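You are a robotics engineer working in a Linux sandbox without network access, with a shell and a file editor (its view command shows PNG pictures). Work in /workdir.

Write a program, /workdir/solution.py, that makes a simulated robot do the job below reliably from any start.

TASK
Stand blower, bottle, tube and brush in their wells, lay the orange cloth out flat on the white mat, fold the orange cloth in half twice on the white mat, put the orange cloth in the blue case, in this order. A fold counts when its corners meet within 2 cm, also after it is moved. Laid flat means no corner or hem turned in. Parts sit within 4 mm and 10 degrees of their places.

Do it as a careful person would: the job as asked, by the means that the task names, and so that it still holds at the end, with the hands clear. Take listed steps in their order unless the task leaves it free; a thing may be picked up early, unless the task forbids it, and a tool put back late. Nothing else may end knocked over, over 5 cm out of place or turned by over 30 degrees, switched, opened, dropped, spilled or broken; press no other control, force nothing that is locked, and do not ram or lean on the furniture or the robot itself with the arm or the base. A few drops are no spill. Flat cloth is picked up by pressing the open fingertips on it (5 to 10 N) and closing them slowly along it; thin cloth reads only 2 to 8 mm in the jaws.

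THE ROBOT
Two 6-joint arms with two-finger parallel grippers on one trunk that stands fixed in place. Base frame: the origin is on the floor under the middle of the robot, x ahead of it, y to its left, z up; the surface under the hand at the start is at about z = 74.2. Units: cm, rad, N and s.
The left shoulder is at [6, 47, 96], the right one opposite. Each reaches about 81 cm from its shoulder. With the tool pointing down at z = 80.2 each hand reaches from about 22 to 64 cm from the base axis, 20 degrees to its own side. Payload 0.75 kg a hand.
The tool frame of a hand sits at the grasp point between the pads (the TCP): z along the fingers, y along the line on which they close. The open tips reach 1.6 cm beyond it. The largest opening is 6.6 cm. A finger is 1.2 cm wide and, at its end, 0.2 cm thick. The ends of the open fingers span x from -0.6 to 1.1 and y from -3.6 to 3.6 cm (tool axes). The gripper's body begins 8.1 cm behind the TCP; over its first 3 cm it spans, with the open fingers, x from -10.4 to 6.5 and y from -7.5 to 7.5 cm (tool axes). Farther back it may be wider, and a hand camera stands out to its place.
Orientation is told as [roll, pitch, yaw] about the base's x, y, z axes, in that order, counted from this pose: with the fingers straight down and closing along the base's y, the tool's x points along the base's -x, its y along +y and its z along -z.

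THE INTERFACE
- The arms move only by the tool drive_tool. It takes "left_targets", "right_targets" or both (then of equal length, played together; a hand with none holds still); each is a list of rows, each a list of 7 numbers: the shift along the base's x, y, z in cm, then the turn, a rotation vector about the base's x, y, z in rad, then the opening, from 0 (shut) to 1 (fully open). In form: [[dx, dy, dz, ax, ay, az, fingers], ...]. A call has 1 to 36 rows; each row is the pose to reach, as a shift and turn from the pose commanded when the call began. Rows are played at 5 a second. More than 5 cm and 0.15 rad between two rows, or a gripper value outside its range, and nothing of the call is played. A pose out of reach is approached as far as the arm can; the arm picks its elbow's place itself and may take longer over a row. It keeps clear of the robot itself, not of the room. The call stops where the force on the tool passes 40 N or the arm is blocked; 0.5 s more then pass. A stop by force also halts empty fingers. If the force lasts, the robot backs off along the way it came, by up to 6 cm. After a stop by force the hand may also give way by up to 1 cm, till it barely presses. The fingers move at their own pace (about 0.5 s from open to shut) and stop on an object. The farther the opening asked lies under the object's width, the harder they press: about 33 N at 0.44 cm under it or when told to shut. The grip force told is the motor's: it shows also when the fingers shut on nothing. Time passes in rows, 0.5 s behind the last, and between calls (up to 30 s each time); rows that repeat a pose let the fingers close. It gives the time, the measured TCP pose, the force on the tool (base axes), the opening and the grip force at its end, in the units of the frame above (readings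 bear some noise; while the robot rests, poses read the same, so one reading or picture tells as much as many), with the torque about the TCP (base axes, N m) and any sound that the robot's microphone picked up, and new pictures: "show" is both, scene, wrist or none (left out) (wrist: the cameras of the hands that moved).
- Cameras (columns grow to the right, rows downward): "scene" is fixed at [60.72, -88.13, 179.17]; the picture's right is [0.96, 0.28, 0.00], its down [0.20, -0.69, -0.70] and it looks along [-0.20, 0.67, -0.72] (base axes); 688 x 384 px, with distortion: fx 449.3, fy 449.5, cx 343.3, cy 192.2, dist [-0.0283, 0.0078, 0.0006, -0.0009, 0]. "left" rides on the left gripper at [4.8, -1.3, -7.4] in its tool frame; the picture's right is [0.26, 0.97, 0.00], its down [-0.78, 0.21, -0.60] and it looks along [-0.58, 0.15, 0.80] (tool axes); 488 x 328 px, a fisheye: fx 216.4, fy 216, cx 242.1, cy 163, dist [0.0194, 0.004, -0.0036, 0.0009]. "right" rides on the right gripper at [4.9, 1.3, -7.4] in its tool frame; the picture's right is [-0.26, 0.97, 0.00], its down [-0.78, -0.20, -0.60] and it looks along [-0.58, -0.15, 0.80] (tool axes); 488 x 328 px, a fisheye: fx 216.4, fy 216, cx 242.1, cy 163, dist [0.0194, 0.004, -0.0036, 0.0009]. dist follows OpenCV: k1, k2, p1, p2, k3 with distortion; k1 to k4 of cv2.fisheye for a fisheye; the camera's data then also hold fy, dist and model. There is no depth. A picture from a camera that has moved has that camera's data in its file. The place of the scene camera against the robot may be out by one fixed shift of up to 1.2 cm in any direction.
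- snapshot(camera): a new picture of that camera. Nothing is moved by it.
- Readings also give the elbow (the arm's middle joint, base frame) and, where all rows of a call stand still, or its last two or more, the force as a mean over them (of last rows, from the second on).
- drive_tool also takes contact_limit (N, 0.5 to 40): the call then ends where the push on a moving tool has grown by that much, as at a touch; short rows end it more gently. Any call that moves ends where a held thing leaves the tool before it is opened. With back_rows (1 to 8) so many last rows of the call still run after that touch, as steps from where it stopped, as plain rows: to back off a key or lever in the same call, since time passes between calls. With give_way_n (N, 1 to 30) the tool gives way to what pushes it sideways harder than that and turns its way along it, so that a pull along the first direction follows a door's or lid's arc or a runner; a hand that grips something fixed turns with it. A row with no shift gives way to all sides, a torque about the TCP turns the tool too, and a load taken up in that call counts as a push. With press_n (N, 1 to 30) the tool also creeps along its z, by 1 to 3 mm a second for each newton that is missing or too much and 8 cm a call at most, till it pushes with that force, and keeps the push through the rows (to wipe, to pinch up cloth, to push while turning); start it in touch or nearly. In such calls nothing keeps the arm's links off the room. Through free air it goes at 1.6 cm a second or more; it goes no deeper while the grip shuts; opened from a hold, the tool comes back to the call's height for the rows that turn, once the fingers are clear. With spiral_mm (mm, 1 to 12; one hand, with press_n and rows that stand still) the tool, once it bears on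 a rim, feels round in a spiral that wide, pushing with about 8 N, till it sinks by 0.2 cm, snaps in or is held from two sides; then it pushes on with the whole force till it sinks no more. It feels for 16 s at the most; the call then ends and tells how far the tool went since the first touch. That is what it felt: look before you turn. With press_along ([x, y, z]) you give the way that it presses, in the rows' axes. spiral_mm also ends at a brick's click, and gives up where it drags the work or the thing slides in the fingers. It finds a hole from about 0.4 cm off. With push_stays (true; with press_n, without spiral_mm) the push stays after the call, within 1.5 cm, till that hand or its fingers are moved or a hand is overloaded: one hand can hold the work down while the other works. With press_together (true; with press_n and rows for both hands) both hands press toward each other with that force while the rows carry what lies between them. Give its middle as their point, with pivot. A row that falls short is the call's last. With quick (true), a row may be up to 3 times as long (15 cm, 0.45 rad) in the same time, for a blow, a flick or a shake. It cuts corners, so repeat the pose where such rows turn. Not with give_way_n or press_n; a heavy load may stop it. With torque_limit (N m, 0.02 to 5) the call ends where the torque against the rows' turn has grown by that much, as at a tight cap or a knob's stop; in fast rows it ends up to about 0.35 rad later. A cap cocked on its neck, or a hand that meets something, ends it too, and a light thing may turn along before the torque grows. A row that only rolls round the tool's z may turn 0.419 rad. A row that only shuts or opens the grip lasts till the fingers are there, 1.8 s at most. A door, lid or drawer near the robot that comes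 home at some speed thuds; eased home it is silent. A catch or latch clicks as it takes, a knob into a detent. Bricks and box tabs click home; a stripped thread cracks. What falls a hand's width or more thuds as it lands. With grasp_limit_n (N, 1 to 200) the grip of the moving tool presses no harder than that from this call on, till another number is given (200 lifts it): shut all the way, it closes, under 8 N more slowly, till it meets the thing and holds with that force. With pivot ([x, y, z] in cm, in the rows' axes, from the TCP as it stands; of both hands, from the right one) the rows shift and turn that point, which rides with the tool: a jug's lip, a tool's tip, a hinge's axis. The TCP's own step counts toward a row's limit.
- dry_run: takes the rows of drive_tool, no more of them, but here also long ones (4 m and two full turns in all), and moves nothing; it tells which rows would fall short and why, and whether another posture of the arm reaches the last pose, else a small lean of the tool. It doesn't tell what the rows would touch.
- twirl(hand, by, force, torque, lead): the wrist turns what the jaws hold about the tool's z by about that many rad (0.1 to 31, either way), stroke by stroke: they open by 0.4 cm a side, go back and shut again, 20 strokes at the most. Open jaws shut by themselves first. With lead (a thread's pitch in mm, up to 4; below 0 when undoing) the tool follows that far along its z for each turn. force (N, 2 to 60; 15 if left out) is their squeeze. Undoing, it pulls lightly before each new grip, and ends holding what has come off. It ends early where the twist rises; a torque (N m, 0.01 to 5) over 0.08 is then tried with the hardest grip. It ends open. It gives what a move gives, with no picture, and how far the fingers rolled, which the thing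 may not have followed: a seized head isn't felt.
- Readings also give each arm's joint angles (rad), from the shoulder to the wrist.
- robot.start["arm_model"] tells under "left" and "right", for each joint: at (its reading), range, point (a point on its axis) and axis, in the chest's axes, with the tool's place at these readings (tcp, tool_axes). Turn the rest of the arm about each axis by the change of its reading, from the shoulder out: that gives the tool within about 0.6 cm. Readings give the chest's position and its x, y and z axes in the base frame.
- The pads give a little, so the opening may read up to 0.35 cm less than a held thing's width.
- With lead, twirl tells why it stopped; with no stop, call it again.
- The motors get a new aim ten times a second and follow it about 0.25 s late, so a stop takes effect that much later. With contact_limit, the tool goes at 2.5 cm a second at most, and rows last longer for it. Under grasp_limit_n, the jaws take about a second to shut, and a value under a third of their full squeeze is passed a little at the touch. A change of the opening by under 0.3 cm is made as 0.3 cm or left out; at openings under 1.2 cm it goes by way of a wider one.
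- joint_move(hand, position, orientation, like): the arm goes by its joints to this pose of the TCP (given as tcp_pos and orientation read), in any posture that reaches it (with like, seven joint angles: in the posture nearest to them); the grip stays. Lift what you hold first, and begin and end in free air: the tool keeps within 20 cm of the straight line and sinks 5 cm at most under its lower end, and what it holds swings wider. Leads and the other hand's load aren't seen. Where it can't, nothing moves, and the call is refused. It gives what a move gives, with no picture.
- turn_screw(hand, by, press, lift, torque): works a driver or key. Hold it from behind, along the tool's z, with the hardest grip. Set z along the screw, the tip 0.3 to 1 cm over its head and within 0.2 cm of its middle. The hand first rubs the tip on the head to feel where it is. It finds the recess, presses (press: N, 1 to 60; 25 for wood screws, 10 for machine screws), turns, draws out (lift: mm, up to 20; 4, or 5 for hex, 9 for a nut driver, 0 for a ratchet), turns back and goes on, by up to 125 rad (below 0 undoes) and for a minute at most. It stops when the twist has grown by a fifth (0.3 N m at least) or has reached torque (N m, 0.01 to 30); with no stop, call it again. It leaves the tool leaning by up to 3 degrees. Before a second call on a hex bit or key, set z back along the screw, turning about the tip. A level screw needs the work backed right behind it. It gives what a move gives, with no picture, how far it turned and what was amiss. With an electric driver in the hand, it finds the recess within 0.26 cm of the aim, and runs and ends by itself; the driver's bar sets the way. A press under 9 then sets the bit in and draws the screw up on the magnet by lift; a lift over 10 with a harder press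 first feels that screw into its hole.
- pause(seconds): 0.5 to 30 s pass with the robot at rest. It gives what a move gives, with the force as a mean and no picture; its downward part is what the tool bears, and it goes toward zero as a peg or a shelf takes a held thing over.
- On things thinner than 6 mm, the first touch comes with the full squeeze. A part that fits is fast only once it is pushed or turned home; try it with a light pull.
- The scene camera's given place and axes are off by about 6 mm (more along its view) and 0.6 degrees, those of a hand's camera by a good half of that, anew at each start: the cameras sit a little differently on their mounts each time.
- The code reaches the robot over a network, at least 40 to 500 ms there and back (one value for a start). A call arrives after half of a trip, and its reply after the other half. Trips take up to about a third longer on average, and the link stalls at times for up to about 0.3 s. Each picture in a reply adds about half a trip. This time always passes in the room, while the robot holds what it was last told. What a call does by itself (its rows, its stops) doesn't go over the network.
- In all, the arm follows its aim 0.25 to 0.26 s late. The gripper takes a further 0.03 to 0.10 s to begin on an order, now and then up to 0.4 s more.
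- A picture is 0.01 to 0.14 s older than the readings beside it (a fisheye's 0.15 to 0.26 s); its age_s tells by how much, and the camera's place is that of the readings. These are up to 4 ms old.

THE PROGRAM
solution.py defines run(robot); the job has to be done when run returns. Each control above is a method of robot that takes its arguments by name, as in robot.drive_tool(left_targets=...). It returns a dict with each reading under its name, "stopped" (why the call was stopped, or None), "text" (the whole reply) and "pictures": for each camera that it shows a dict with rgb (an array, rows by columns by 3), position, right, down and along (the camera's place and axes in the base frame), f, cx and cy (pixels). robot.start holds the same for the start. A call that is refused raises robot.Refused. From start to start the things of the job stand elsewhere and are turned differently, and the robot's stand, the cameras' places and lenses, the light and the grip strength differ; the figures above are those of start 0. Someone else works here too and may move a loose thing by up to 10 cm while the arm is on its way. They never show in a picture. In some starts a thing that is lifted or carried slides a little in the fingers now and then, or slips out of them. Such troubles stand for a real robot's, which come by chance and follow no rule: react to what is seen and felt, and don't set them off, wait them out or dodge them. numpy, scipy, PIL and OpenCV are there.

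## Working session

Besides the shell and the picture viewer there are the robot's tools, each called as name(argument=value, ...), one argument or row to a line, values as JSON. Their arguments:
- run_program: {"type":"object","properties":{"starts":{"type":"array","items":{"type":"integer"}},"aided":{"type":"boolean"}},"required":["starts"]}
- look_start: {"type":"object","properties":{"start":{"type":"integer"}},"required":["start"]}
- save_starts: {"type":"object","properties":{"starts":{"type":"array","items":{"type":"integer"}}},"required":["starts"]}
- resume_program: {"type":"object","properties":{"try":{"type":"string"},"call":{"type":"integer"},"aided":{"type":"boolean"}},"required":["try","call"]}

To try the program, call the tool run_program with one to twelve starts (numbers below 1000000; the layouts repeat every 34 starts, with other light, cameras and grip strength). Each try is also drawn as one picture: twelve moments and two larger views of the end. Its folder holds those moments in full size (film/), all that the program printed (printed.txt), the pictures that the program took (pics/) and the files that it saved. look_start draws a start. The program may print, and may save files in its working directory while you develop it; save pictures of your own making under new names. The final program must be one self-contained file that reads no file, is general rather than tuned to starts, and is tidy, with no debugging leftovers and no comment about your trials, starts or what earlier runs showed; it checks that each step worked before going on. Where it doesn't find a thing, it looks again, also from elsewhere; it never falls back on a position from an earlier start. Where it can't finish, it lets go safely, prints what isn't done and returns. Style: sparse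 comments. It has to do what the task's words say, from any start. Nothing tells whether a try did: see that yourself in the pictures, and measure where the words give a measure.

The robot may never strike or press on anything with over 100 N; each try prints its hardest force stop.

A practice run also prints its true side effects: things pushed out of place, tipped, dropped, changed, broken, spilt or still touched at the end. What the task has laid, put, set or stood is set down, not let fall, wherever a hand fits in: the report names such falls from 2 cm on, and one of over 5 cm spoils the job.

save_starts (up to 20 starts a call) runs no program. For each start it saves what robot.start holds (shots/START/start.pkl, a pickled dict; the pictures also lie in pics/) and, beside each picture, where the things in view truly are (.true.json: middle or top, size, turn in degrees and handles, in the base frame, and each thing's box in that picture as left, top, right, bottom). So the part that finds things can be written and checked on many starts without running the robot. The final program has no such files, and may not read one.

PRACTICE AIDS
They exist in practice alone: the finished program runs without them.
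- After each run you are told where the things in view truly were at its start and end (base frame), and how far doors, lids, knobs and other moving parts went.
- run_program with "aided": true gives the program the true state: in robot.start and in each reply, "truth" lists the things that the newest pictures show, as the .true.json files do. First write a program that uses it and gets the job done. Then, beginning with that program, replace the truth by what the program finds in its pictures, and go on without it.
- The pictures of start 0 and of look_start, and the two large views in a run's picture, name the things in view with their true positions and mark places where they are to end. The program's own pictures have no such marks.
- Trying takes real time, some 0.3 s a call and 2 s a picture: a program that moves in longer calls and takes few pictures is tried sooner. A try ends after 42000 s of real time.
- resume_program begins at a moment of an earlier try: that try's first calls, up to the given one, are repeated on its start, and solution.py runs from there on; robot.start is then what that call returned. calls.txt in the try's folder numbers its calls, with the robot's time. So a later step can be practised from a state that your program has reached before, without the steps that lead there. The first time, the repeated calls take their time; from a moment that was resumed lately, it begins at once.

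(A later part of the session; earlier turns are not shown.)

run_program(
  starts=[0,9,11],
  aided=true,
)

```text
start 0: the program ran to its end; ended at 221 s after 121 calls; force stops 0; side effects: none; picture: runs/004_start0/film.png
truly, at the start (base frame, cm): black air blower middle [65.6, 45.7, 79.4], turned 156.0 degrees; white spray bottle middle [43.7, 34.6, 79.1], turned 158.0 degrees; yellow swab tube middle [55.5, 31.4, 78.2], turned -164.0 degrees; red keyboard brush middle [66.5, 27.3, 78.6], turned -63.0 degrees; orange cloth middle [32.6, 43.6, 76.3], its own corners [[28.3, 41.3, 74.1], [35.9, 35.0, 74.1], [29.0, 40.6, 77.2], [35.3, 56.1, 74.1]], 22% lying open; white mat top [43.5, 6.0, 74.2], turned -90.0 degrees; blue case top [37.0, -27.5, 74.4], turned -90.0 degrees; blue case middle [40.2, -27.5, 75.5], turned -90.0 degrees
truly, at the end (base frame, cm): black air blower middle [65.6, 45.7, 79.4], turned 156.0 degrees; white spray bottle middle [43.7, 34.6, 79.1], turned 158.0 degrees; yellow swab tube middle [55.5, 31.4, 78.2], turned -164.0 degrees; red keyboard brush middle [66.5, 27.3, 78.6], turned -63.0 degrees; orange cloth middle [32.6, 43.6, 76.3], its own corners [[28.3, 41.3, 74.1], [35.9, 35.0, 74.1], [29.0, 40.6, 77.2], [35.3, 56.1, 74.1]], 22% lying open; white mat top [43.5, 6.0, 74.2], turned -90.0 degrees; blue case top [37.0, -27.5, 74.4], turned -90.0 degrees; blue case middle [40.2, -27.5, 75.5], turned -90.0 degrees; silver upright middle [33.5, -75.0, 77.0], turned -90.0 degrees

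start 9: the program ran to its end; ended at 220 s after 121 calls; force stops 0; side effects: none; picture: runs/004_start9/film.png
truly, at the start (base frame, cm): black air blower middle [73.4, 34.9, 79.4], turned -119.0 degrees; white spray bottle middle [65.8, 33.4, 79.1], turned -158.0 degrees; yellow swab tube middle [54.4, 34.3, 78.2], turned 53.0 degrees; red keyboard brush middle [60.9, 26.7, 78.6], turned -108.0 degrees; orange cloth middle [39.5, 37.3, 75.9], its own corners [[36.7, 34.4, 74.1], [45.0, 31.1, 74.1], [37.3, 32.0, 74.7], [36.1, 50.3, 74.2]], 21% lying open; white mat top [53.5, 1.0, 74.2], turned -90.0 degrees; blue case top [47.0, -32.5, 74.4], turned -90.0 degrees
truly, at the end (base frame, cm): black air blower middle [73.4, 34.9, 79.4], turned -119.0 degrees; white spray bottle middle [65.8, 33.4, 79.1], turned -158.0 degrees; yellow swab tube middle [54.4, 34.3, 78.2], turned 53.0 degrees; red keyboard brush middle [60.9, 26.7, 78.6], turned -108.0 degrees; orange cloth middle [39.5, 37.3, 75.9], its own corners [[36.7, 34.4, 74.1], [45.0, 31.1, 74.1], [37.3, 32.0, 74.7], [36.1, 50.3, 74.2]], 21% lying open; white mat top [53.5, 1.0, 74.2], turned -90.0 degrees; blue case top [47.0, -32.5, 74.4], turned -90.0 degrees; blue case middle [50.3, -32.5, 75.5], turned -90.0 degrees

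start 11: the program ran to its end; ended at 257 s after 121 calls; force stops 0; side effects: none; picture: runs/004_start11/film.png
truly, at the start (base frame, cm): black air blower middle [50.8, 37.4, 79.4], turned 82.0 degrees; white spray bottle middle [41.2, 37.7, 79.1], turned -117.0 degrees; yellow swab tube middle [63.8, 16.2, 78.2], turned 152.0 degrees; red keyboard brush middle [37.5, 31.1, 78.6], turned -117.0 degrees; orange cloth middle [25.6, 38.3, 76.0], its own corners [[20.0, 36.7, 74.2], [24.9, 27.9, 74.1], [21.6, 40.1, 76.6], [26.2, 51.6, 74.1]], 22% lying open; white mat top [38.5, 6.0, 74.2], turned -90.0 degrees; blue case top [32.0, -27.5, 74.4], turned -90.0 degrees; blue case middle [35.2, -27.5, 75.5], turned -90.0 degrees
truly, at the end (base frame, cm): black air blower middle [50.8, 37.4, 79.4], turned 82.0 degrees; white spray bottle middle [41.2, 37.7, 79.1], turned -117.0 degrees; yellow swab tube middle [63.8, 16.2, 78.2], turned 152.0 degrees; red keyboard brush middle [37.5, 31.1, 78.6], turned -117.0 degrees; orange cloth middle [25.6, 38.3, 76.0], its own corners [[20.0, 36.7, 74.2], [24.9, 27.9, 74.1], [21.6, 40.1, 76.6], [26.2, 51.6, 74.1]], 22% lying open; white mat top [38.5, 6.0, 74.2], turned -90.0 degrees; blue case top [32.0, -27.5, 74.4], turned -90.0 degrees; blue case middle [35.2, -27.5, 75.5], turned -90.0 degrees; silver upright middle [28.5, -75.0, 77.0], turned -90.0 degrees; black cross rail middle [41.0, -75.0, 79.1], turned 0.0 degrees
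```

```bash
cd /workdir; cat > src/cam0.py <<'EOF'
import numpy as np, cv2
class Cam:
    def __init__(s,pic):
        s.rgb=pic['rgb']; s.p=np.array(pic['position'],float)
        u,_,v=np.linalg.svd(np.array([pic['right'],pic['down'],pic['along']],float).T); s.R=u@v
        s.f=np.array([pic['f'],pic.get('fy',pic['f'])]); s.c=np.array([pic['cx'],pic['cy']])
        s.d=np.array(pic.get('dist',np.zeros(5)),float); s.fish=pic.get('model')=='fisheye'
    def proj(s,P):
        X=(np.asarray(P,float)-s.p)@s.R; d=s.d
        if s.fish:
            r=np.hypot(X[...,0],X[...,1])+1e-9; t=np.arctan2(r,X[...,2]); t2=t*t
            return X[...,:2]*(t*(1+t2*(d[0]+t2*(d[1]+t2*(d[2]+t2*d[3]))))/r)[...,None]*s.f+s.c
        x,y=X[...,0]/X[...,2],X[...,1]/X[...,2]; r2=x*x+y*y
        k=1+r2*(d[0]+r2*(d[1]+r2*d[4]))
        return np.stack([x*k+2*d[2]*x*y+d[3]*(r2+2*x*x),y*k+d[2]*(r2+2*y*y)+2*d[3]*x*y],-1)*s.f+s.c
    def ray(s,uv):
        m=(np.asarray(uv,float)-s.c)/s.f; d=s.d
        if s.fish:
            r=np.linalg.norm(m,axis=-1)+1e-9; t=r.copy()
            for _ in range(6):
                t2=t*t; t=r/(1+t2*(d[0]+t2*(d[1]+t2*(d[2]+t2*d[3]))))
            X=np.concatenate([m*(np.sin(t)/r)[...,None],np.cos(t)[...,None]],-1)
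        else:
            x,y=m[...,0],m[...,1]
            for _ in range(6):
                r2=x*x+y*y; k=1+r2*(d[0]+r2*(d[1]+r2*d[4]))
                x,y=(m[...,0]-2*d[2]*x*y-d[3]*(r2+2*x*x))/k,(m[...,1]-d[2]*(r2+2*y*y)-2*d[3]*x*y)/k
            X=np.stack([x,y,np.ones_like(x)],-1); X/=np.linalg.norm(X,axis=-1,keepdims=True)
        return X@s.R.T
    def hit(s,uv,z):
        r=s.ray(uv); return s.p+r*((z-s.p[2])/np.minimum(r[...,2],-1e-3))[...,None]
    def ortho(s,x0,x1,y0,y1,z,res,img=None):
        xs=np.arange(x1,x0,-res); ys=np.arange(y1,y0,-res)
        P=np.stack(list(np.meshgrid(xs,ys,indexing='ij'))+[np.full((len(xs),len(ys)),z)],-1)
        uv=s.proj(P).astype(np.float32)
        return cv2.remap(s.rgb if img is None else img,uv[...,0],uv[...,1],cv2.INTER_LINEAR)
EOF
python3 -c "
import sys; sys.path.insert(0,'src')
from kin0 import *; from cam0 import *
import pickle
np.set_printoptions(suppress=True,linewidth=200,precision=2)
L=pickle.load(open('runs/004_start0/log.pkl','rb'))
qp=None
for r in L[1:60]:
    h=r['h']; q=np.array(r[h+'_joint angles'])[J6]
    if qp is not None: print(r['tag'][:1],np.sign(r['cmd'][2]-qp).astype(int),((r['cmd'][2]-q)*1000).round().astype(int),(r['cmd'][0]-r[h+'_tcp_pos']),r[h+'_contact_force'])
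    qp=r['cmd'][2]
ims=[]
for s in (1,6,12,18,27,33):
    st=pickle.load(open(f'shots/{s}/start.pkl','rb'))
    import json
    m=[t for t in json.load(open(f'shots/{s}/pics/000_scene.true.json'))['things'] if 'mat' in t['name']][0]['top']
    ims.append(Cam(st['pictures']['scene']).ortho(m[0]-30,m[0]+40,m[1]-80,m[1]+70,74,.2)[:,:,::-1])
cv2.imwrite('v/a.png',np.vstack([np.hstack(ims[i*2:i*2+2]) for i in range(3)]))
"

```

```text
 [-1  1 -1 -1 -1 -1] [  3   2 -12 -10  -7   4] [ 0.34 -0.32  0.08] [-3.4, 5.0, 0.7]
 [-1 -1 -1 -1 -1 -1] [  6 -19  -3 -10  -5   8] [ 0.11 -0.11  0.94] [-1.5, 0.0, -2.3]
 [ 1  1 -1  1  1  1] [  1   7 -18   0  12   4] [ 0.04 -0.12  0.22] [-4.3, 4.6, -2.3]
 [ 1 -1  1  1 -1  1] [ 3  1 -1  0  3  0] [-0.17 -0.05 -0.05] [-0.5, -1.4, 1.5]
 [-1  1  1 -1 -1 -1] [ 1 -2 -9 -8  3 -4] [0.17 0.04 0.32] [-5.4, 1.5, -1.3]
 [ 1 -1  1  1 -1  1] [  7 -15   6 -12  -5  15] [-0.1   0.1   0.25] [2.5, -1.5, 0.9]
 [-1 -1  1 -1  1 -1] [ 13 -14  14 -20  -8  24] [-0.21  0.1  -0.13] [3.9, -1.6, 0.7]
 [ 1  1 -1  1 -1  1] [  7  10 -25  -7   7  14] [ 0.18 -0.66  0.28] [-2.9, 3.6, 0.7]
 [ 1  1 -1 -1  1 -1] [  6   7 -17  -7  11  -2] [ 0.03 -0.21  0.17] [-3.9, 5.9, 0.1]
 [-1 -1  1 -1  1 -1] [  1 -46  14 -11  -4  -5] [0.03 0.24 1.58] [4.1, -4.6, -0.3]
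 [-1 -1  1  1 -1  1] [  6 -27   1  -9  -3  13] [-0.03 -0.12  1.13] [4.2, -2.9, -0.5]
 [-1 -1 -1  1  1  1] [ -1 -25  -8   2   5   3] [ 0.01 -0.02  1.04] [-0.6, -0.4, -3.6]
 [-1  1 -1 -1 -1 -1] [  0   3 -15  -5   5  -2] [ 0.32 -0.08  0.31] [-4.3, 1.7, -0.7]
 [ 1 -1  1 -1 -1 -1] [  8 -29   6 -11 -11   8] [-0.12 -0.12  1.11] [2.9, -4.3, 0.0]
 [ 1  1 -1  1  1  1] [  6   4 -10 -11   0   6] [ 0.11 -0.21  0.08] [-2.7, 3.8, 0.0]
 [ 1 -1  1  1 -1  1] [  4 -25  -1  -7   2   6] [-0.03 -0.06  1.02] [2.8, -5.3, 0.9]
 [-1  1 -1 -1  1 -1] [ -1  -4 -14 -10  11   3] [0.28 0.08 0.54] [-5.0, 5.1, -0.4]
 [-1 -1  1 -1 -1 -1] [  4 -35  14 -18 -13  12] [-0.13  0.3   1.15] [3.6, -2.4, 0.8]
 [ 1 -1  1  1 -1  1] [  9 -23   5 -12   4  11] [-0.29  0.23  0.56] [2.0, -3.5, 0.8]
 [-1  1 -1  1 -1  1] [  2   7 -13  -2   2   2] [ 0.2  -0.31  0.18] [-1.6, 2.1, -1.4]
 [-1  1 -1 -1  1 -1] [  1   3 -12 -15  -6   2] [0.47 0.02 0.2 ] [-4.7, 1.8, -0.9]
 [ 1 -1  1  1 -1  1] [  6 -31   6 -10  -6  13] [-0.1  -0.03  1.13] [3.7, -2.3, 0.0]
s [-1  1 -1  1  1 -1] [  0 -24  -3  -8  -4   7] [ 0.2  -0.03  1.14] [0.7, -1.5, -0.3]
s [-1  1 -1  1  1 -1] [  1 -17 -12  -8  -2   8] [ 0.35 -0.11  1.08] [-0.9, 0.4, -0.9]
s [-1  1 -1  1  1 -1] [  1  -9 -12 -10   0   9] [ 0.27 -0.11  0.74] [-2.4, 1.0, -2.8]
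s [ 1 -1  1 -1 -1  1] [  6 -17  -2 -12  -2  13] [-0.04 -0.1   0.73] [0.9, -1.1, 0.2]
s [ 1 -1  1 -1 -1  1] [  9 -24   6 -14  -4  16] [-0.19 -0.05  0.81] [3.8, -1.5, 0.6]
s [ 1 -1  1 -1 -1  1] [ 10 -31   4 -14  -4  16] [-0.17 -0.09  1.15] [4.1, -2.7, -0.8]
s [ 1 -1  1 -1 -1  1] [  6 -29   4 -12  -5  15] [-0.09 -0.04  1.06] [3.2, -1.7, 1.0]
s [ 1 -1  1 -1 -1  1] [  7 -29   3 -13  -4  14] [-0.08 -0.02  1.13] [3.0, -3.0, -0.5]
s [ 1 -1  1 -1 -1  1] [  7 -29   5 -13  -6  13] [-0.09 -0.03  1.06] [3.9, -2.8, 0.5]
s [-1  1 -1  1  1 -1] [  2 -22  -4 -11  -4   9] [ 0.22 -0.04  1.07] [0.8, -0.9, -0.9]
s [-1  1 -1  1  1 -1] [  1 -15 -10  -9  -2   9] [ 0.3  -0.15  0.99] [-1.2, 0.8, -1.5]
s [-1  1 -1  1  1 -1] [  3  -8 -10  -9  -1   9] [ 0.22 -0.11  0.64] [-1.7, 1.7, -1.6]
s [-1 -1  1  1 -1 -1] [  1 -14  -1 -10  -2   9] [0.08 0.05 0.61] [0.9, -1.0, 0.5]
s [-1 -1  1  1 -1 -1] [  2 -20   7  -9  -4   8] [-0.07  0.15  0.64] [2.6, -1.7, 0.8]
s [-1 -1  1  1 -1 -1] [  0 -26   5  -9  -5   8] [-0.02  0.14  0.92] [2.7, -3.0, 0.5]
s [ 1  1 -1 -1  1  1] [  7 -20  -2 -11  -4  15] [-0.01 -0.17  0.93] [0.6, -0.1, -1.0]
s [ 1  1 -1 -1  1  1] [  8 -14 -10 -14  -2  16] [ 0.13 -0.35  0.9 ] [-0.6, 1.2, -1.2]
s [ 1  1 -1 -1  1  1] [  8  -8 -13 -12  -1  15] [ 0.19 -0.35  0.78] [-1.5, 2.1, -1.9]
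s [ 1  1 -1 -1  1  1] [  9  -2 -14 -12   1  17] [ 0.16 -0.34  0.56] [-2.4, 2.8, -0.4]
s [ 1  1 -1 -1  1  1] [ 10   4 -13 -14   3  17] [ 0.09 -0.34  0.23] [-2.8, 2.7, -1.5]
s [ 1  1 -1 -1  1  1] [ 10   6 -14 -14   4  16] [ 0.14 -0.35  0.17] [-2.2, 3.7, -0.9]
s [-1 -1  1  1 -1 -1] [  1  -1  -6 -10   3   9] [ 0.16 -0.02  0.22] [-1.8, 1.6, -0.9]
s [-1 -1  1  1 -1 -1] [ 0 -7  1 -9  1  7] [0.06 0.15 0.22] [0.4, -0.7, 0.9]
s [-1 -1  1  1 -1 -1] [  1 -13   4  -9  -1   8] [-0.03  0.15  0.37] [1.1, -2.1, 1.6]
s [-1 -1 -1  1  1 -1] [  3 -16  -5  -9   4   9] [0.05 0.03 0.76] [0.5, -0.3, -0.8]
s [-1 -1 -1  1  1 -1] [  5 -19 -11 -10   5  11] [ 0.13 -0.11  1.1 ] [-0.9, 0.1, -2.2]
s [-1 -1 -1  1  1 -1] [  5 -22 -14 -10   5  11] [ 0.22 -0.18  1.35] [-0.7, -0.1, -3.2]
s [ 1  1  1 -1 -1  1] [  5 -19  -7 -10  -3  11] [ 0.2  -0.17  1.04] [1.3, -0.8, -0.2]
s [ 1  1  1 -1 -1  1] [  5 -16  -1 -10  -5  11] [ 0.06 -0.06  0.7 ] [1.5, -1.3, 1.8]
s [ 1  1  1 -1 -1  1] [  5 -13   2 -10  -4  11] [-0.02 -0.01  0.46] [0.9, -1.9, 1.4]
s [ 1  1  1 -1 -1  1] [  5 -10   3 -10  -4  11] [ 0.   -0.01  0.32] [2.0, -1.7, 1.2]
s [ 1  1  1 -1 -1  1] [  5  -7   5 -10  -6  11] [-0.03  0.03  0.13] [1.0, -1.0, 1.7]
s [ 1  1  1 -1 -1  1] [  5  -3   6 -10  -7  11] [ 0.01  0.03 -0.03] [1.3, -0.6, 2.5]
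s [-1 -1 -1  1  1 -1] [  5  -7  -2 -10   3  11] [0.02 0.02 0.3 ] [-1.0, 0.1, -0.5]
s [-1 -1 -1  1  1 -1] [  5 -10  -9 -10   4  11] [ 0.12 -0.09  0.66] [-1.0, 0.5, -0.8]
s [-1 -1 -1  1  1 -1] [  5 -13 -13 -10   5  11] [ 0.21 -0.18  0.93] [-2.1, 1.0, -2.5]
```

View /workdir/v/a.png

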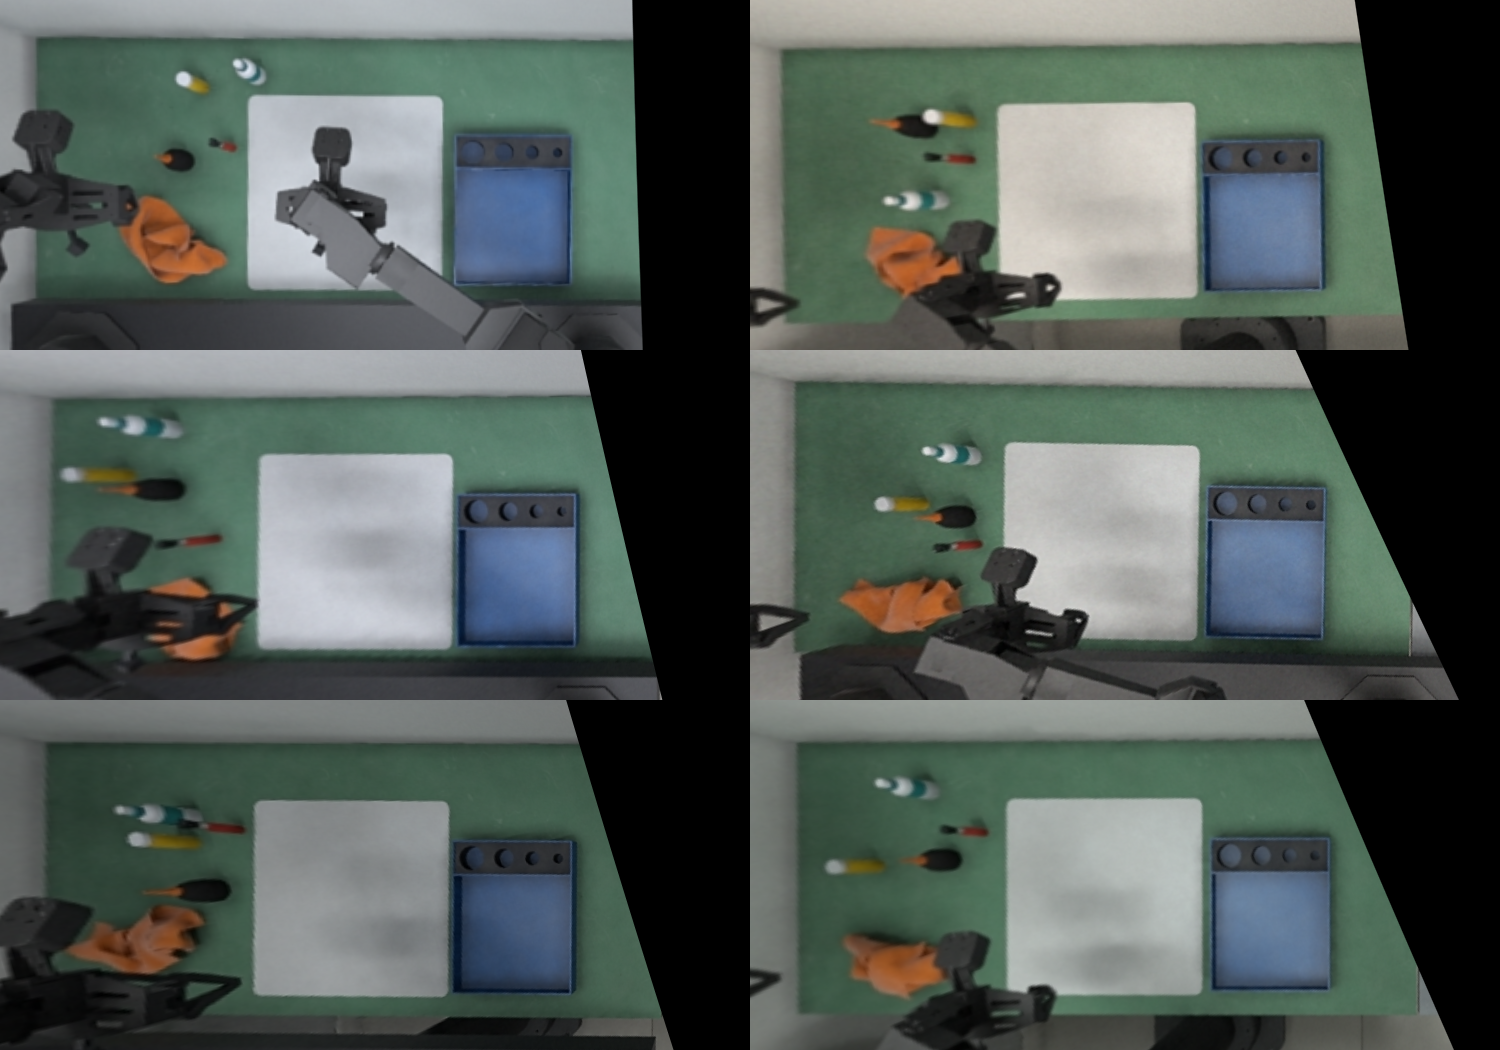

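```bash
cd /workdir; cat > cal1.py <<'EOF'
import sys; sys.path.insert(0,'src')
from kin0 import *; from cam0 import *
import pickle, copy
from scipy.optimize import least_squares
from scipy.ndimage import map_coordinates
np.set_printoptions(suppress=True,linewidth=200,precision=2)
def mat_model(m):
    P=[];N=[]
    for n in ([1,0],[-1,0],[0,1],[0,-1]):
        n=np.array(n+[0.]); t=np.array([-n[1],n[0],0])
        for s in np.arange(-17,17.1,1): P.append(m+19.5*n+s*t); N.append(n)
    return np.array(P),np.array(N)
def feats(rgb):
    f=cv2.GaussianBlur(rgb.astype(np.float32),(0,0),.7); s=f.sum(2)+20
    g=(f[...,1]-f[...,0])/s
    return f,g,f.mean(2)
def measure(cam,P,N,w,F):
    f,g,L=F
    u=cam.proj(P); T=np.cross([0,0,1.],N)
    t=cam.proj(P+.1*T)-u; t/=np.linalg.norm(t,axis=1)[:,None]; n=np.c_[t[:,1],-t[:,0]]
    n*=np.sign(((cam.proj(P+.1*N)-u)*n).sum(1))[:,None]
    s=np.arange(-w-4,w+4.1,.5); X=u[:,None]+n[:,None]*s[None,:,None]
    G=map_coordinates(g,[X[...,1],X[...,0]],order=1,cval=np.nan); Lm=map_coordinates(f[...,0],[X[...,1],X[...,0]],order=1,cval=np.nan)
    k=6
    gi,go,li,lo=G[:,:-2*k],G[:,2*k:],Lm[:,:-2*k],Lm[:,2*k:]
    ok=(go-gi>.05)&(li>1.5*lo)&(lo>18)&(go>.07)&(gi<.07)
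    gr=(Lm[:,k-2:-k-2]-Lm[:,k+2:-k+2])
    sc=np.where(ok,gr,0); sc=np.nan_to_num(sc); j=sc.argmax(1); i=np.arange(len(P))
    good=(sc[i,j]>5)&(j>0)&(j<sc.shape[1]-1); j=np.clip(j,1,sc.shape[1]-2)
    a,b,c=gr[i,j-1],gr[i,j],gr[i,j+1]
    d=s[j+k]+.5*np.clip(.5*(a-c)/np.minimum(a-2*b+c,-1e-6),-1,1)
    good&=np.isfinite(d)
    return good,u+n*d[:,None],n
def fit(cam,P,N):
    F=feats(cam.rgb); c=copy.copy(cam); x=np.zeros(6)
    def st(x): c.p=cam.p+x[:3]; c.R=rv(x[3:])@cam.R
    for w in (35,20,8,3,3):
        st(x); g,U,n=measure(c,P,N,w,F)
        if g.sum()<20: return None
        def res(x):
            st(x); return np.r_[((c.proj(P[g])-U[g])*n[g]).sum(1),x[:3]*.2,x[3:]*2]
        s=least_squares(res,x,loss='cauchy',f_scale=w/6); x=s.x
    st(x); J=s.jac; C=np.linalg.inv(J.T@J)*.3**2
    return c,x,np.sqrt(np.diag(C)),g,U,np.sqrt(np.mean(s.fun[:-6]**2)),C
if __name__=='__main__':
  out={}
  for sn in (0,9,11):
    L=pickle.load(open(f'runs/004_start{sn}/log.pkl','rb'))
    m=np.array({0:[43.5,6,74.2],9:[53.5,1,74.2],11:[38.5,6,74.2]}[sn]); P,N=mat_model(m)
    ims=[]; out[sn]=[]
    for r in L:
        h=r['h']
        if h not in r.get('pictures',{}): continue
        cam=Cam(r['pictures'][h]); o=fit(cam,P,N)
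        if o is None: continue
        c,x,sd,g,U,rms,C=o
        Rt=tool_R(r[h+'_orientation']); p=np.array(r[h+'_tcp_pos'])
        dp=c.p+rv(x[3:])@(p-cam.p)-p
        if sd[:3].max()<.15:
            out[sn].append((h,np.array(r[h+'_joint angles'])[J6],p,Rt,dp,x[3:],C,cam.p,r[h+'_contact_force'],r[h+'_torque'],r['cmd'][2]))
            if sn==0: print(h[0],np.array(r[h+'_joint angles'])[J6],'dp',dp,'rot(base)',np.degrees(x[3:]),'tool',np.degrees(Rt.T@x[3:]),'sd',sd[:3].max().round(2),g.sum(),round(rms,2))
        im=cam.rgb[:,:,::-1].copy()
        for u in cam.proj(P): cv2.circle(im,tuple(u.round().astype(int).tolist()),1,(0,0,255),-1)
        for u in c.proj(P): cv2.circle(im,tuple(u.round().astype(int).tolist()),1,(255,0,0),-1)
        ims.append(im)
    if sn==0: cv2.imwrite('v/a.png',np.vstack([np.hstack(ims[::5][i*3:i*3+3]) for i in range(2)]))
  pickle.dump(out,open('cal1.pkl','wb'))
EOF
python3 cal1.py
```

```text
l [1.03 0.16 1.45 0.   1.75 0.11] dp [ 0.62  0.46 -0.03] rot(base) [ 2.74 -3.64  2.91] tool [-3.82  0.05 -3.82] sd 0.13 93 0.12
l [ 0.95  0.56  1.35  0.01  1.59 -0.66] dp [ 0.76  0.33 -0.07] rot(base) [ 2.91 -3.55  1.63] tool [-2.75  2.49 -3.16] sd 0.04 111 0.1
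l [ 0.3   0.4   1.32  0.01  1.51 -0.72] dp [ 0.27  0.46 -0.02] rot(base) [ 3.75 -1.11  2.5 ] tool [-2.73  2.42 -2.87] sd 0.14 107 0.07
l [0.94 0.44 1.09 0.   1.83 0.26] dp [ 0.32  0.52 -0.08] rot(base) [ 3.11 -3.39  2.92] tool [-3.81 -0.49 -3.86] sd 0.09 108 0.1
l [1.1  0.44 1.17 0.   1.77 0.38] dp [ 0.44  0.58 -0.08] rot(base) [ 2.55 -3.83  2.64] tool [-3.73 -0.93 -3.65] sd 0.12 103 0.1
l [ 0.3   0.53  1.19  0.01  1.58 -0.97] dp [ 0.29  0.41 -0.  ] rot(base) [ 3.86 -1.27  2.48] tool [-2.11  2.92 -3.11] sd 0.11 108 0.38
l [ 0.84 -0.47  2.3   0.01  0.84 -0.02] dp [ 0.42  0.38 -0.33] rot(base) [ 1.51 -1.09  2.07] tool [-2.55  0.43 -1.03] sd 0.09 120 0.1
l [ 0.26 -0.7   2.38  0.02  1.01 -0.92] dp [ 0.29  0.49 -0.17] rot(base) [ 1.57 -0.68  2.46] tool [-1.83  1.88 -1.45] sd 0.14 99 0.12
l [0.87 0.29 1.81 0.01 0.65 0.1 ] dp [ 0.07  0.13 -0.34] rot(base) [ 1.54 -1.04  1.39] tool [-2.22  0.25 -0.6 ] sd 0.06 85 0.12
l [ 0.9   0.67  1.1   0.01  1.67 -0.38] dp [ 0.55  0.37 -0.06] rot(base) [ 3.12 -3.38  2.13] tool [-3.38  1.71 -3.37] sd 0.05 93 0.08
l [ 0.86  0.56  1.23  0.01  1.73 -1.06] dp [ 0.71  0.25 -0.19] rot(base) [ 3.05 -3.39  2.05] tool [-1.63  3.08 -3.58] sd 0.05 117 0.13
l [ 0.85  0.14  1.82  0.01  0.93 -0.04] dp [ 0.31  0.3  -0.26] rot(base) [ 2.01 -1.51  1.87] tool [-2.82  0.62 -1.22] sd 0.05 94 0.12
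l [ 0.7   0.09  1.69 -0.    1.58  0.39] dp [0.29 0.65 0.08] rot(base) [ 3.82 -2.34  2.19] tool [-3.82 -0.85 -3.1 ] sd 0.07 104 0.14
l [ 0.53  0.41  1.38  0.01  1.42 -0.22] dp [ 0.14  0.51 -0.05] rot(base) [ 3.44 -1.84  2.31] tool [-3.61  0.95 -2.58] sd 0.1 92 0.07
l [ 0.91  0.07  1.86  0.01  0.92 -0.81] dp [ 0.58  0.09 -0.19] rot(base) [ 1.41 -1.57  1.95] tool [-1.68  1.95 -1.28] sd 0.08 85 0.11
l [ 0.91  0.29  1.59  0.01  1.55 -0.76] dp [ 0.86  0.32 -0.09] rot(base) [ 2.85 -3.23  1.86] tool [-2.42  2.67 -3.01] sd 0.05 119 0.1
l [1.03 0.17 1.74 0.01 1.18 0.25] dp [ 0.46  0.45 -0.2 ] rot(base) [ 2.24 -2.45  2.05] tool [-3.42 -0.2  -1.85] sd 0.13 113 0.17
l [ 0.7   0.64  1.18  0.01  1.26 -0.35] dp [ 0.41  0.4  -0.16] rot(base) [ 2.58 -1.79  2.22] tool [-2.97  1.38 -2.02] sd 0.09 72 0.1
l [ 0.9  -0.3   2.04  0.01  1.07 -0.39] dp [ 0.66  0.35 -0.25] rot(base) [ 1.53 -1.67  2.47] tool [-2.7   1.23 -1.57] sd 0.09 116 0.14
l [ 0.88 -0.03  2.02  0.    0.85  0.29] dp [ 0.23  0.31 -0.26] rot(base) [ 1.95 -1.35  1.77] tool [-2.78 -0.15 -1.02] sd 0.07 98 0.14
l [ 0.53  0.21  1.66  0.01  1.12 -1.07] dp [ 0.47  0.22 -0.09] rot(base) [ 2.27 -1.32  2.07] tool [-1.43  2.54 -1.64] sd 0.1 110 0.4
l [ 0.69  0.08  1.84  0.01  0.95 -0.01] dp [ 0.2   0.37 -0.24] rot(base) [ 2.14 -1.32  1.95] tool [-2.92  0.36 -1.21] sd 0.07 90 0.19
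l [ 0.3  -0.39  2.17  0.01  1.36 -0.01] dp [ 0.18  0.82 -0.01] rot(base) [ 3.58 -0.69  2.33] tool [-3.62  0.4  -2.35] sd 0.14 78 0.11
r [1.06 0.63 1.25 0.01 1.27 0.51] dp [ 0.48 -0.89  0.18] rot(base) [-0.38  2.68  0.77] tool [-1.06  2.49 -0.78] sd 0.07 99 0.18
r [ 1.04  0.43  1.07  0.02  1.36 -0.65] dp [ 0.73 -0.45  0.11] rot(base) [-0.65  2.42  1.31] tool [-2.73  0.21 -0.73] sd 0.13 91 0.12
r [1.21 0.7  0.52 0.02 1.72 0.01] dp [ 0.88 -1.01  0.27] rot(base) [-0.75  2.36  1.69] tool [-2.22  1.59 -1.24] sd 0.13 100 0.08
r [0.84 0.05 1.94 0.01 1.07 0.39] dp [ 0.36 -0.72 -0.14] rot(base) [0.   2.42 0.68] tool [-1.09  2.21 -0.5 ] sd 0.09 110 0.13
r [1.15 0.81 0.42 0.01 1.58 0.6 ] dp [ 0.7  -1.21  0.09] rot(base) [-0.64  2.08  1.69] tool [-0.92  2.38 -1.04] sd 0.11 94 0.17
r [ 0.98  1.1   0.24  0.03  1.88 -0.76] dp [ 0.41 -0.66  0.11] rot(base) [-0.27  2.7   1.58] tool [-2.65 -0.09 -1.69] sd 0.07 82 0.14
r [1.01 0.69 0.91 0.01 1.7  0.54] dp [ 0.42 -0.99  0.26] rot(base) [-0.16  2.81  1.08] tool [-0.97  2.48 -1.4 ] sd 0.06 99 0.11
r [ 0.86  0.86  0.56  0.03  2.17 -0.59] dp [ 0.45 -0.66  0.16] rot(base) [0.25 3.14 1.18] tool [-2.53  0.56 -2.14] sd 0.09 111 0.13
r [ 0.64  0.18  1.36  0.02  1.39 -0.95] dp [ 0.54 -0.32 -0.16] rot(base) [0.22 2.59 1.31] tool [-2.74 -0.43 -0.87] sd 0.12 117 0.13
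r [ 0.58  0.9   0.62  0.02  1.74 -1.08] dp [ 0.29 -0.25 -0.1 ] rot(base) [0.52 2.76 1.33] tool [-2.65 -0.65 -1.48] sd 0.07 102 0.12
r [ 0.7   0.12  1.74  0.03  1.38 -0.22] dp [ 0.37 -0.48 -0.06] rot(base) [0.47 2.65 0.84] tool [-2.31  1.29 -0.97] sd 0.12 98 0.09
r [ 0.92  0.65  0.7   0.02  2.07 -0.09] dp [ 0.51 -0.9   0.14] rot(base) [0.12 2.98 1.43] tool [-2.12  1.57 -2.  ] sd 0.11 90 0.06
r [ 1.01  0.77  0.62  0.02  1.65 -0.14] dp [ 0.66 -0.86  0.12] rot(base) [-0.32  2.59  1.5 ] tool [-2.38  1.35 -1.25] sd 0.08 95 0.1
r [ 0.63  0.02  1.67  0.03  1.24 -0.08] dp [ 0.38 -0.64 -0.21] rot(base) [0.35 2.34 1.05] tool [-1.96  1.56 -0.63] sd 0.11 109 0.12
r [ 0.92  0.71  0.73  0.02  2.09 -0.64] dp [ 0.46 -0.65  0.19] rot(base) [0.11 3.06 1.21] tool [-2.56  0.33 -2.05] sd 0.1 116 0.15
r [ 1.01  0.69  0.92 -0.    1.43  1.13] dp [ 0.18 -1.04  0.06] rot(base) [-0.41  2.45  1.13] tool [ 0.64  2.48 -0.95] sd 0.09 79 0.12
r [ 0.48  0.37  1.61  0.02  1.05 -1.11] dp [ 0.48 -0.1  -0.24] rot(base) [0.49 2.53 0.71] tool [-2.57 -0.58 -0.47] sd 0.13 88 0.11
r [ 0.71  0.44  1.48  0.03  1.11 -0.44] dp [ 0.52 -0.48 -0.11] rot(base) [0.13 2.53 0.88] tool [-2.44  0.93 -0.62] sd 0.11 101 0.2
r [ 0.69  0.08  1.81  0.03  0.98 -0.03] dp [ 0.5  -0.61 -0.23] rot(base) [0.16 2.32 0.86] tool [-1.81  1.67 -0.35] sd 0.08 104 0.13
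r [ 0.3  -0.4   2.14  0.02  1.4  -0.01] dp [ 0.22 -0.29 -0.07] rot(base) [1.05 2.32 0.94] tool [-1.7   1.92 -0.89] sd 0.12 76 0.23
```

View /workdir/v/a.png

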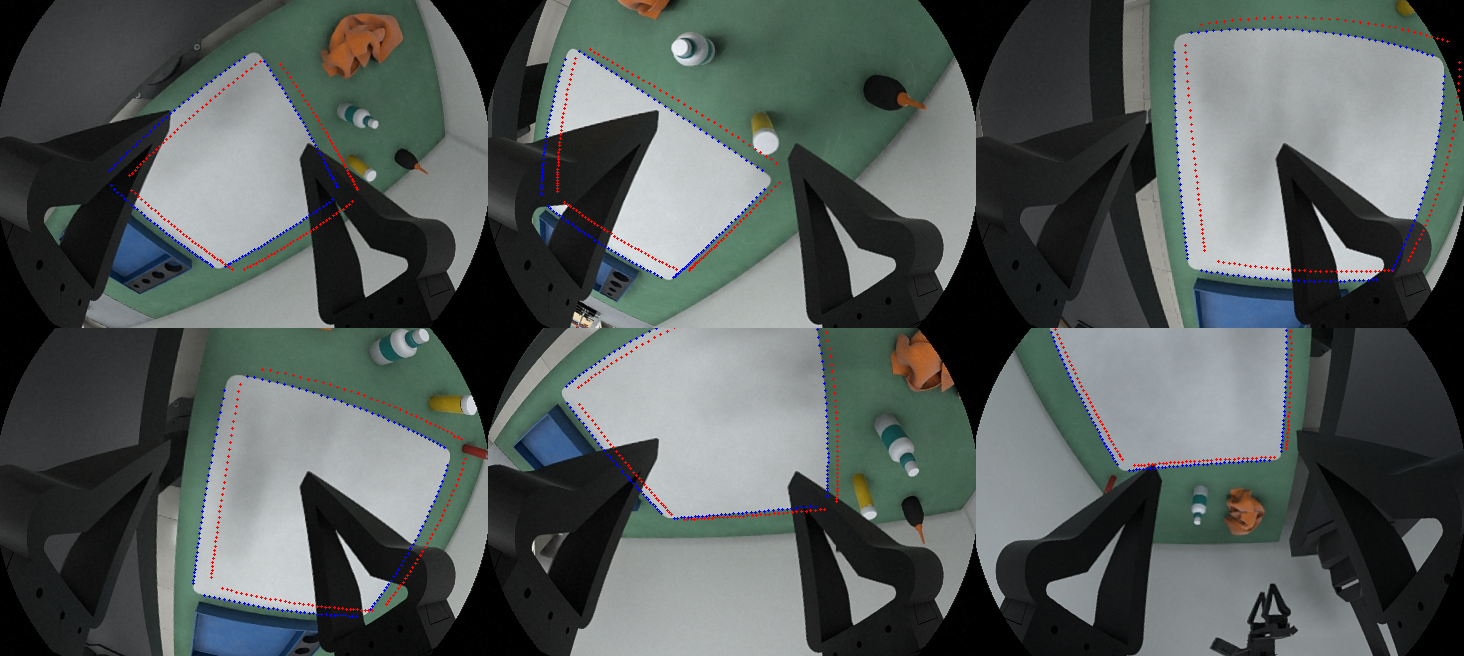

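```bash
cd /workdir; cat > cal2.py <<'EOF'
import sys; sys.path.insert(0,'src')
from kin0 import *
import pickle
np.set_printoptions(suppress=True,linewidth=220,precision=2)
out=pickle.load(open('cal1.pkl','rb'))
def grav(k,q):
    p,R,J,A,P=k.fk(q,True)
    ms=[(1,.8,(P[1]+P[2])/2),(2,.4,(P[2]+P[3])/2),(3,.3,(P[3]+P[4])/2),(4,.2,(P[4]+P[5])/2),(5,.6,p-R@[1.5,0,10])]
    return np.array([sum(m*A[i]@np.cross(c-P[i],[0,0,-9.81])/100 for j,m,c in ms if j>=i) for i in range(6)])
def design(k,q,cp,e,groups):
    p,R,J,A,P=k.fk(q,True)
    Jc=np.vstack([np.cross(A,cp-P).T,A.T]); g=grav(k,q); cols=[];pri=[];names=[]
    def add(n,C,s):
        if n in groups: cols.append(C); pri.extend([s]*C.shape[1]); names.append((n,C.shape[1],1 if s>.2 else 57.3))
    add('off',Jc,.05); add('grav',(Jc*g)[:,1:5],.02)
    add('sgn',(Jc*np.tanh(g/.03))[:,1:],.02)
    add('camp',np.vstack([R,np.zeros((3,3))]),.3); add('camr',np.vstack([np.zeros((3,3)),R]),.01)
    add('scale',Jc*q,.02)
    add('sin',Jc*np.sin(q),.02);add('cos',Jc*np.cos(q),.02)
    add('base',np.vstack([np.eye(3),np.zeros((3,3))]),.5)
    add('baser',np.vstack([np.cross(np.eye(3),cp-P[0]).T,np.eye(3)])[:,:2],.01)
    add('len',np.array([np.r_[(P[2]-P[1])/30,0,0,0],np.r_[(P[4]-P[2])/30,0,0,0]]).T,.3)
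    add('play',Jc*e,.01)
    return np.hstack(cols),np.array(pri),names
for groups in (['off','camp','camr'],['off','camp','camr','grav'],['off','camp','camr','grav','base','baser'],['off','camp','camr','grav','scale'],['off','camp','camr','grav','sgn'],['off','camp','camr','grav','len'],['off','camp','camr','grav','play']):
  print(groups)
  for sn in out:
    st=pickle.load(open(f'shots/{sn}/start.pkl','rb'))
    for h in ('left','right'):
        k=Kin(st,h); D=[o for o in out[sn] if o[0]==h]; As=[];bs=[];Ws=[]
        em=np.mean([o[10]-o[1] for o in D],0)
        for _,q,p,Rt,dp,w,C,cp,F,T,qc in D:
            A,pri,names=design(k,q,cp,np.tanh((qc-q-em)/.003),groups); b=np.r_[dp+p-cp-rv(w)@(p-cp),w]
            W=np.linalg.cholesky(np.linalg.inv(C+np.diag([.03**2]*3+[.001**2]*3))).T
            As.append(A);bs.append(b);Ws.append(W)
        x=np.linalg.lstsq(np.vstack([W@A for W,A in zip(Ws,As)]+[np.diag(1/pri)]),np.r_[np.concatenate([W@b for W,b in zip(Ws,bs)]),0*pri],rcond=None)[0]
        r=np.array([A@x-b for A,b in zip(As,bs)])
        s='';i=0
        for n,c,m in names: s+=f' {n}{x[i:i+c]*m}'; i+=c
        print(' ',sn,h[0],len(D),'rms mm %.1f deg %.2f'%(10*np.sqrt((r[:,:3]**2).sum(1).mean()),57.3*np.sqrt((r[:,3:]**2).sum(1).mean())),s if len(groups)==4 or 'sgn' in groups else '')
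EOF
python3 cal2.py
```

```text
['off', 'camp', 'camr']
  0 l 23 rms mm 1.8 deg 0.17 
  0 r 20 rms mm 2.9 deg 0.32 
  9 l 19 rms mm 2.3 deg 0.20 
  9 r 20 rms mm 1.5 deg 0.21 
  11 l 21 rms mm 1.7 deg 0.19 
  11 r 21 rms mm 2.4 deg 0.29 
['off', 'camp', 'camr', 'grav']
  0 l 23 rms mm 1.8 deg 0.20  off[ 0.99  0.98 -0.31 -3.1   0.67  3.74] grav[-0.05 -0.13 -0.44 -0.08] camp[0.17 0.25 0.04] camr[-0.57 -0.12 -0.26]
  0 r 20 rms mm 2.4 deg 0.30  off[-0.84  0.51 -0.28  1.62  2.71 -2.13] grav[-0.06 -0.23  1.7   0.39] camp[-0.21 -0.68  0.5 ] camr[-0.39 -0.06  0.16]
  9 l 19 rms mm 2.1 deg 0.23  off[ 0.3   2.05 -1.99 -2.39  2.59 -0.61] grav[-0.08  0.01 -1.66 -0.2 ] camp[-0.92  0.32 -0.07] camr[-0.13  0.43  0.01]
  9 r 20 rms mm 1.5 deg 0.20  off[ 0.65 -0.58  0.71 -1.14 -1.07  0.27] grav[ 0.02 -0.05  0.61  0.03] camp[-0.23 -0.05 -0.09] camr[-0.04 -0.03  0.02]
  11 l 21 rms mm 1.6 deg 0.20  off[-0.7  -0.64  1.1   2.25 -0.46 -3.05] grav[ 0.04 -0.24 -1.12  0.4 ] camp[ 0.18  0.01 -0.65] camr[-0.11  0.07  0.08]
  11 r 21 rms mm 2.4 deg 0.30  off[ 0.38  0.33 -0.58 -1.62  1.5   1.64] grav[-0.02 -0.09  1.47  0.54] camp[0.09 0.21 0.1 ] camr[ 0.13  0.17 -0.  ]
['off', 'camp', 'camr', 'grav', 'base', 'baser']
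  0 l 23 rms mm 0.9 deg 0.11 
  0 r 20 rms mm 1.1 deg 0.11 
  9 l 19 rms mm 1.3 deg 0.18 
  9 r 20 rms mm 1.3 deg 0.17 
  11 l 21 rms mm 1.3 deg 0.17 
  11 r 21 rms mm 1.4 deg 0.18 
['off', 'camp', 'camr', 'grav', 'scale']
  0 l 23 rms mm 1.7 deg 0.20 
  0 r 20 rms mm 2.4 deg 0.31 
  9 l 19 rms mm 1.8 deg 0.23 
  9 r 20 rms mm 1.5 deg 0.19 
  11 l 21 rms mm 1.5 deg 0.20 
  11 r 21 rms mm 2.1 deg 0.27 
['off', 'camp', 'camr', 'grav', 'sgn']
  0 l 23 rms mm 1.8 deg 0.20  off[ 0.98  0.84 -0.27 -3.1   0.65  3.73] grav[-0.05 -0.13 -0.37 -0.15] sgn[ 0.14 -0.04 -0.03  0.01  0.04] camp[0.18 0.24 0.04] camr[-0.57 -0.09 -0.26]
  0 r 20 rms mm 2.4 deg 0.30  off[-0.84  0.45 -0.18  1.62  2.74 -2.12] grav[-0.07 -0.25  0.9   0.49] sgn[ 0.07 -0.03  0.09 -0.02 -0.06] camp[-0.22 -0.68  0.5 ] camr[-0.4  -0.1   0.16]
  9 l 19 rms mm 2.1 deg 0.23  off[ 0.3   1.78 -1.73 -2.38  2.55 -0.62] grav[-0.08  0.02 -2.47 -0.21] sgn[ 0.28 -0.28  0.02  0.    0.09] camp[-0.91  0.32 -0.08] camr[-0.14  0.47  0.  ]
  9 r 20 rms mm 1.6 deg 0.19  off[ 0.65 -0.5   0.62 -1.14 -1.07  0.27] grav[ 0.03 -0.05 -0.6  -0.07] sgn[-0.08  0.1   0.11  0.03 -0.  ] camp[-0.23 -0.05 -0.09] camr[-0.04 -0.05  0.03]
  11 l 21 rms mm 1.6 deg 0.20  off[-0.7  -0.55  0.94  2.24 -0.46 -3.04] grav[ 0.04 -0.24 -0.64  0.36] sgn[-0.09  0.15 -0.04  0.01 -0.01] camp[ 0.18  0.01 -0.65] camr[-0.11  0.07  0.08]
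  11 r 21 rms mm 2.4 deg 0.30  off[ 0.38  0.29 -0.45 -1.61  1.51  1.63] grav[-0.02 -0.12  1.03  0.24] sgn[ 0.05 -0.07  0.02  0.07  0.01] camp[0.09 0.21 0.1 ] camr[0.14 0.18 0.01]
['off', 'camp', 'camr', 'grav', 'len']
  0 l 23 rms mm 1.6 deg 0.17 
  0 r 20 rms mm 2.3 deg 0.30 
  9 l 19 rms mm 2.0 deg 0.23 
  9 r 20 rms mm 1.5 deg 0.20 
  11 l 21 rms mm 1.5 deg 0.19 
  11 r 21 rms mm 2.4 deg 0.30 
['off', 'camp', 'camr', 'grav', 'play']
  0 l 23 rms mm 1.8 deg 0.20 
  0 r 20 rms mm 2.4 deg 0.30 
  9 l 19 rms mm 2.1 deg 0.22 
  9 r 20 rms mm 1.5 deg 0.20 
  11 l 21 rms mm 1.6 deg 0.20 
  11 r 21 rms mm 2.3 deg 0.29 
```

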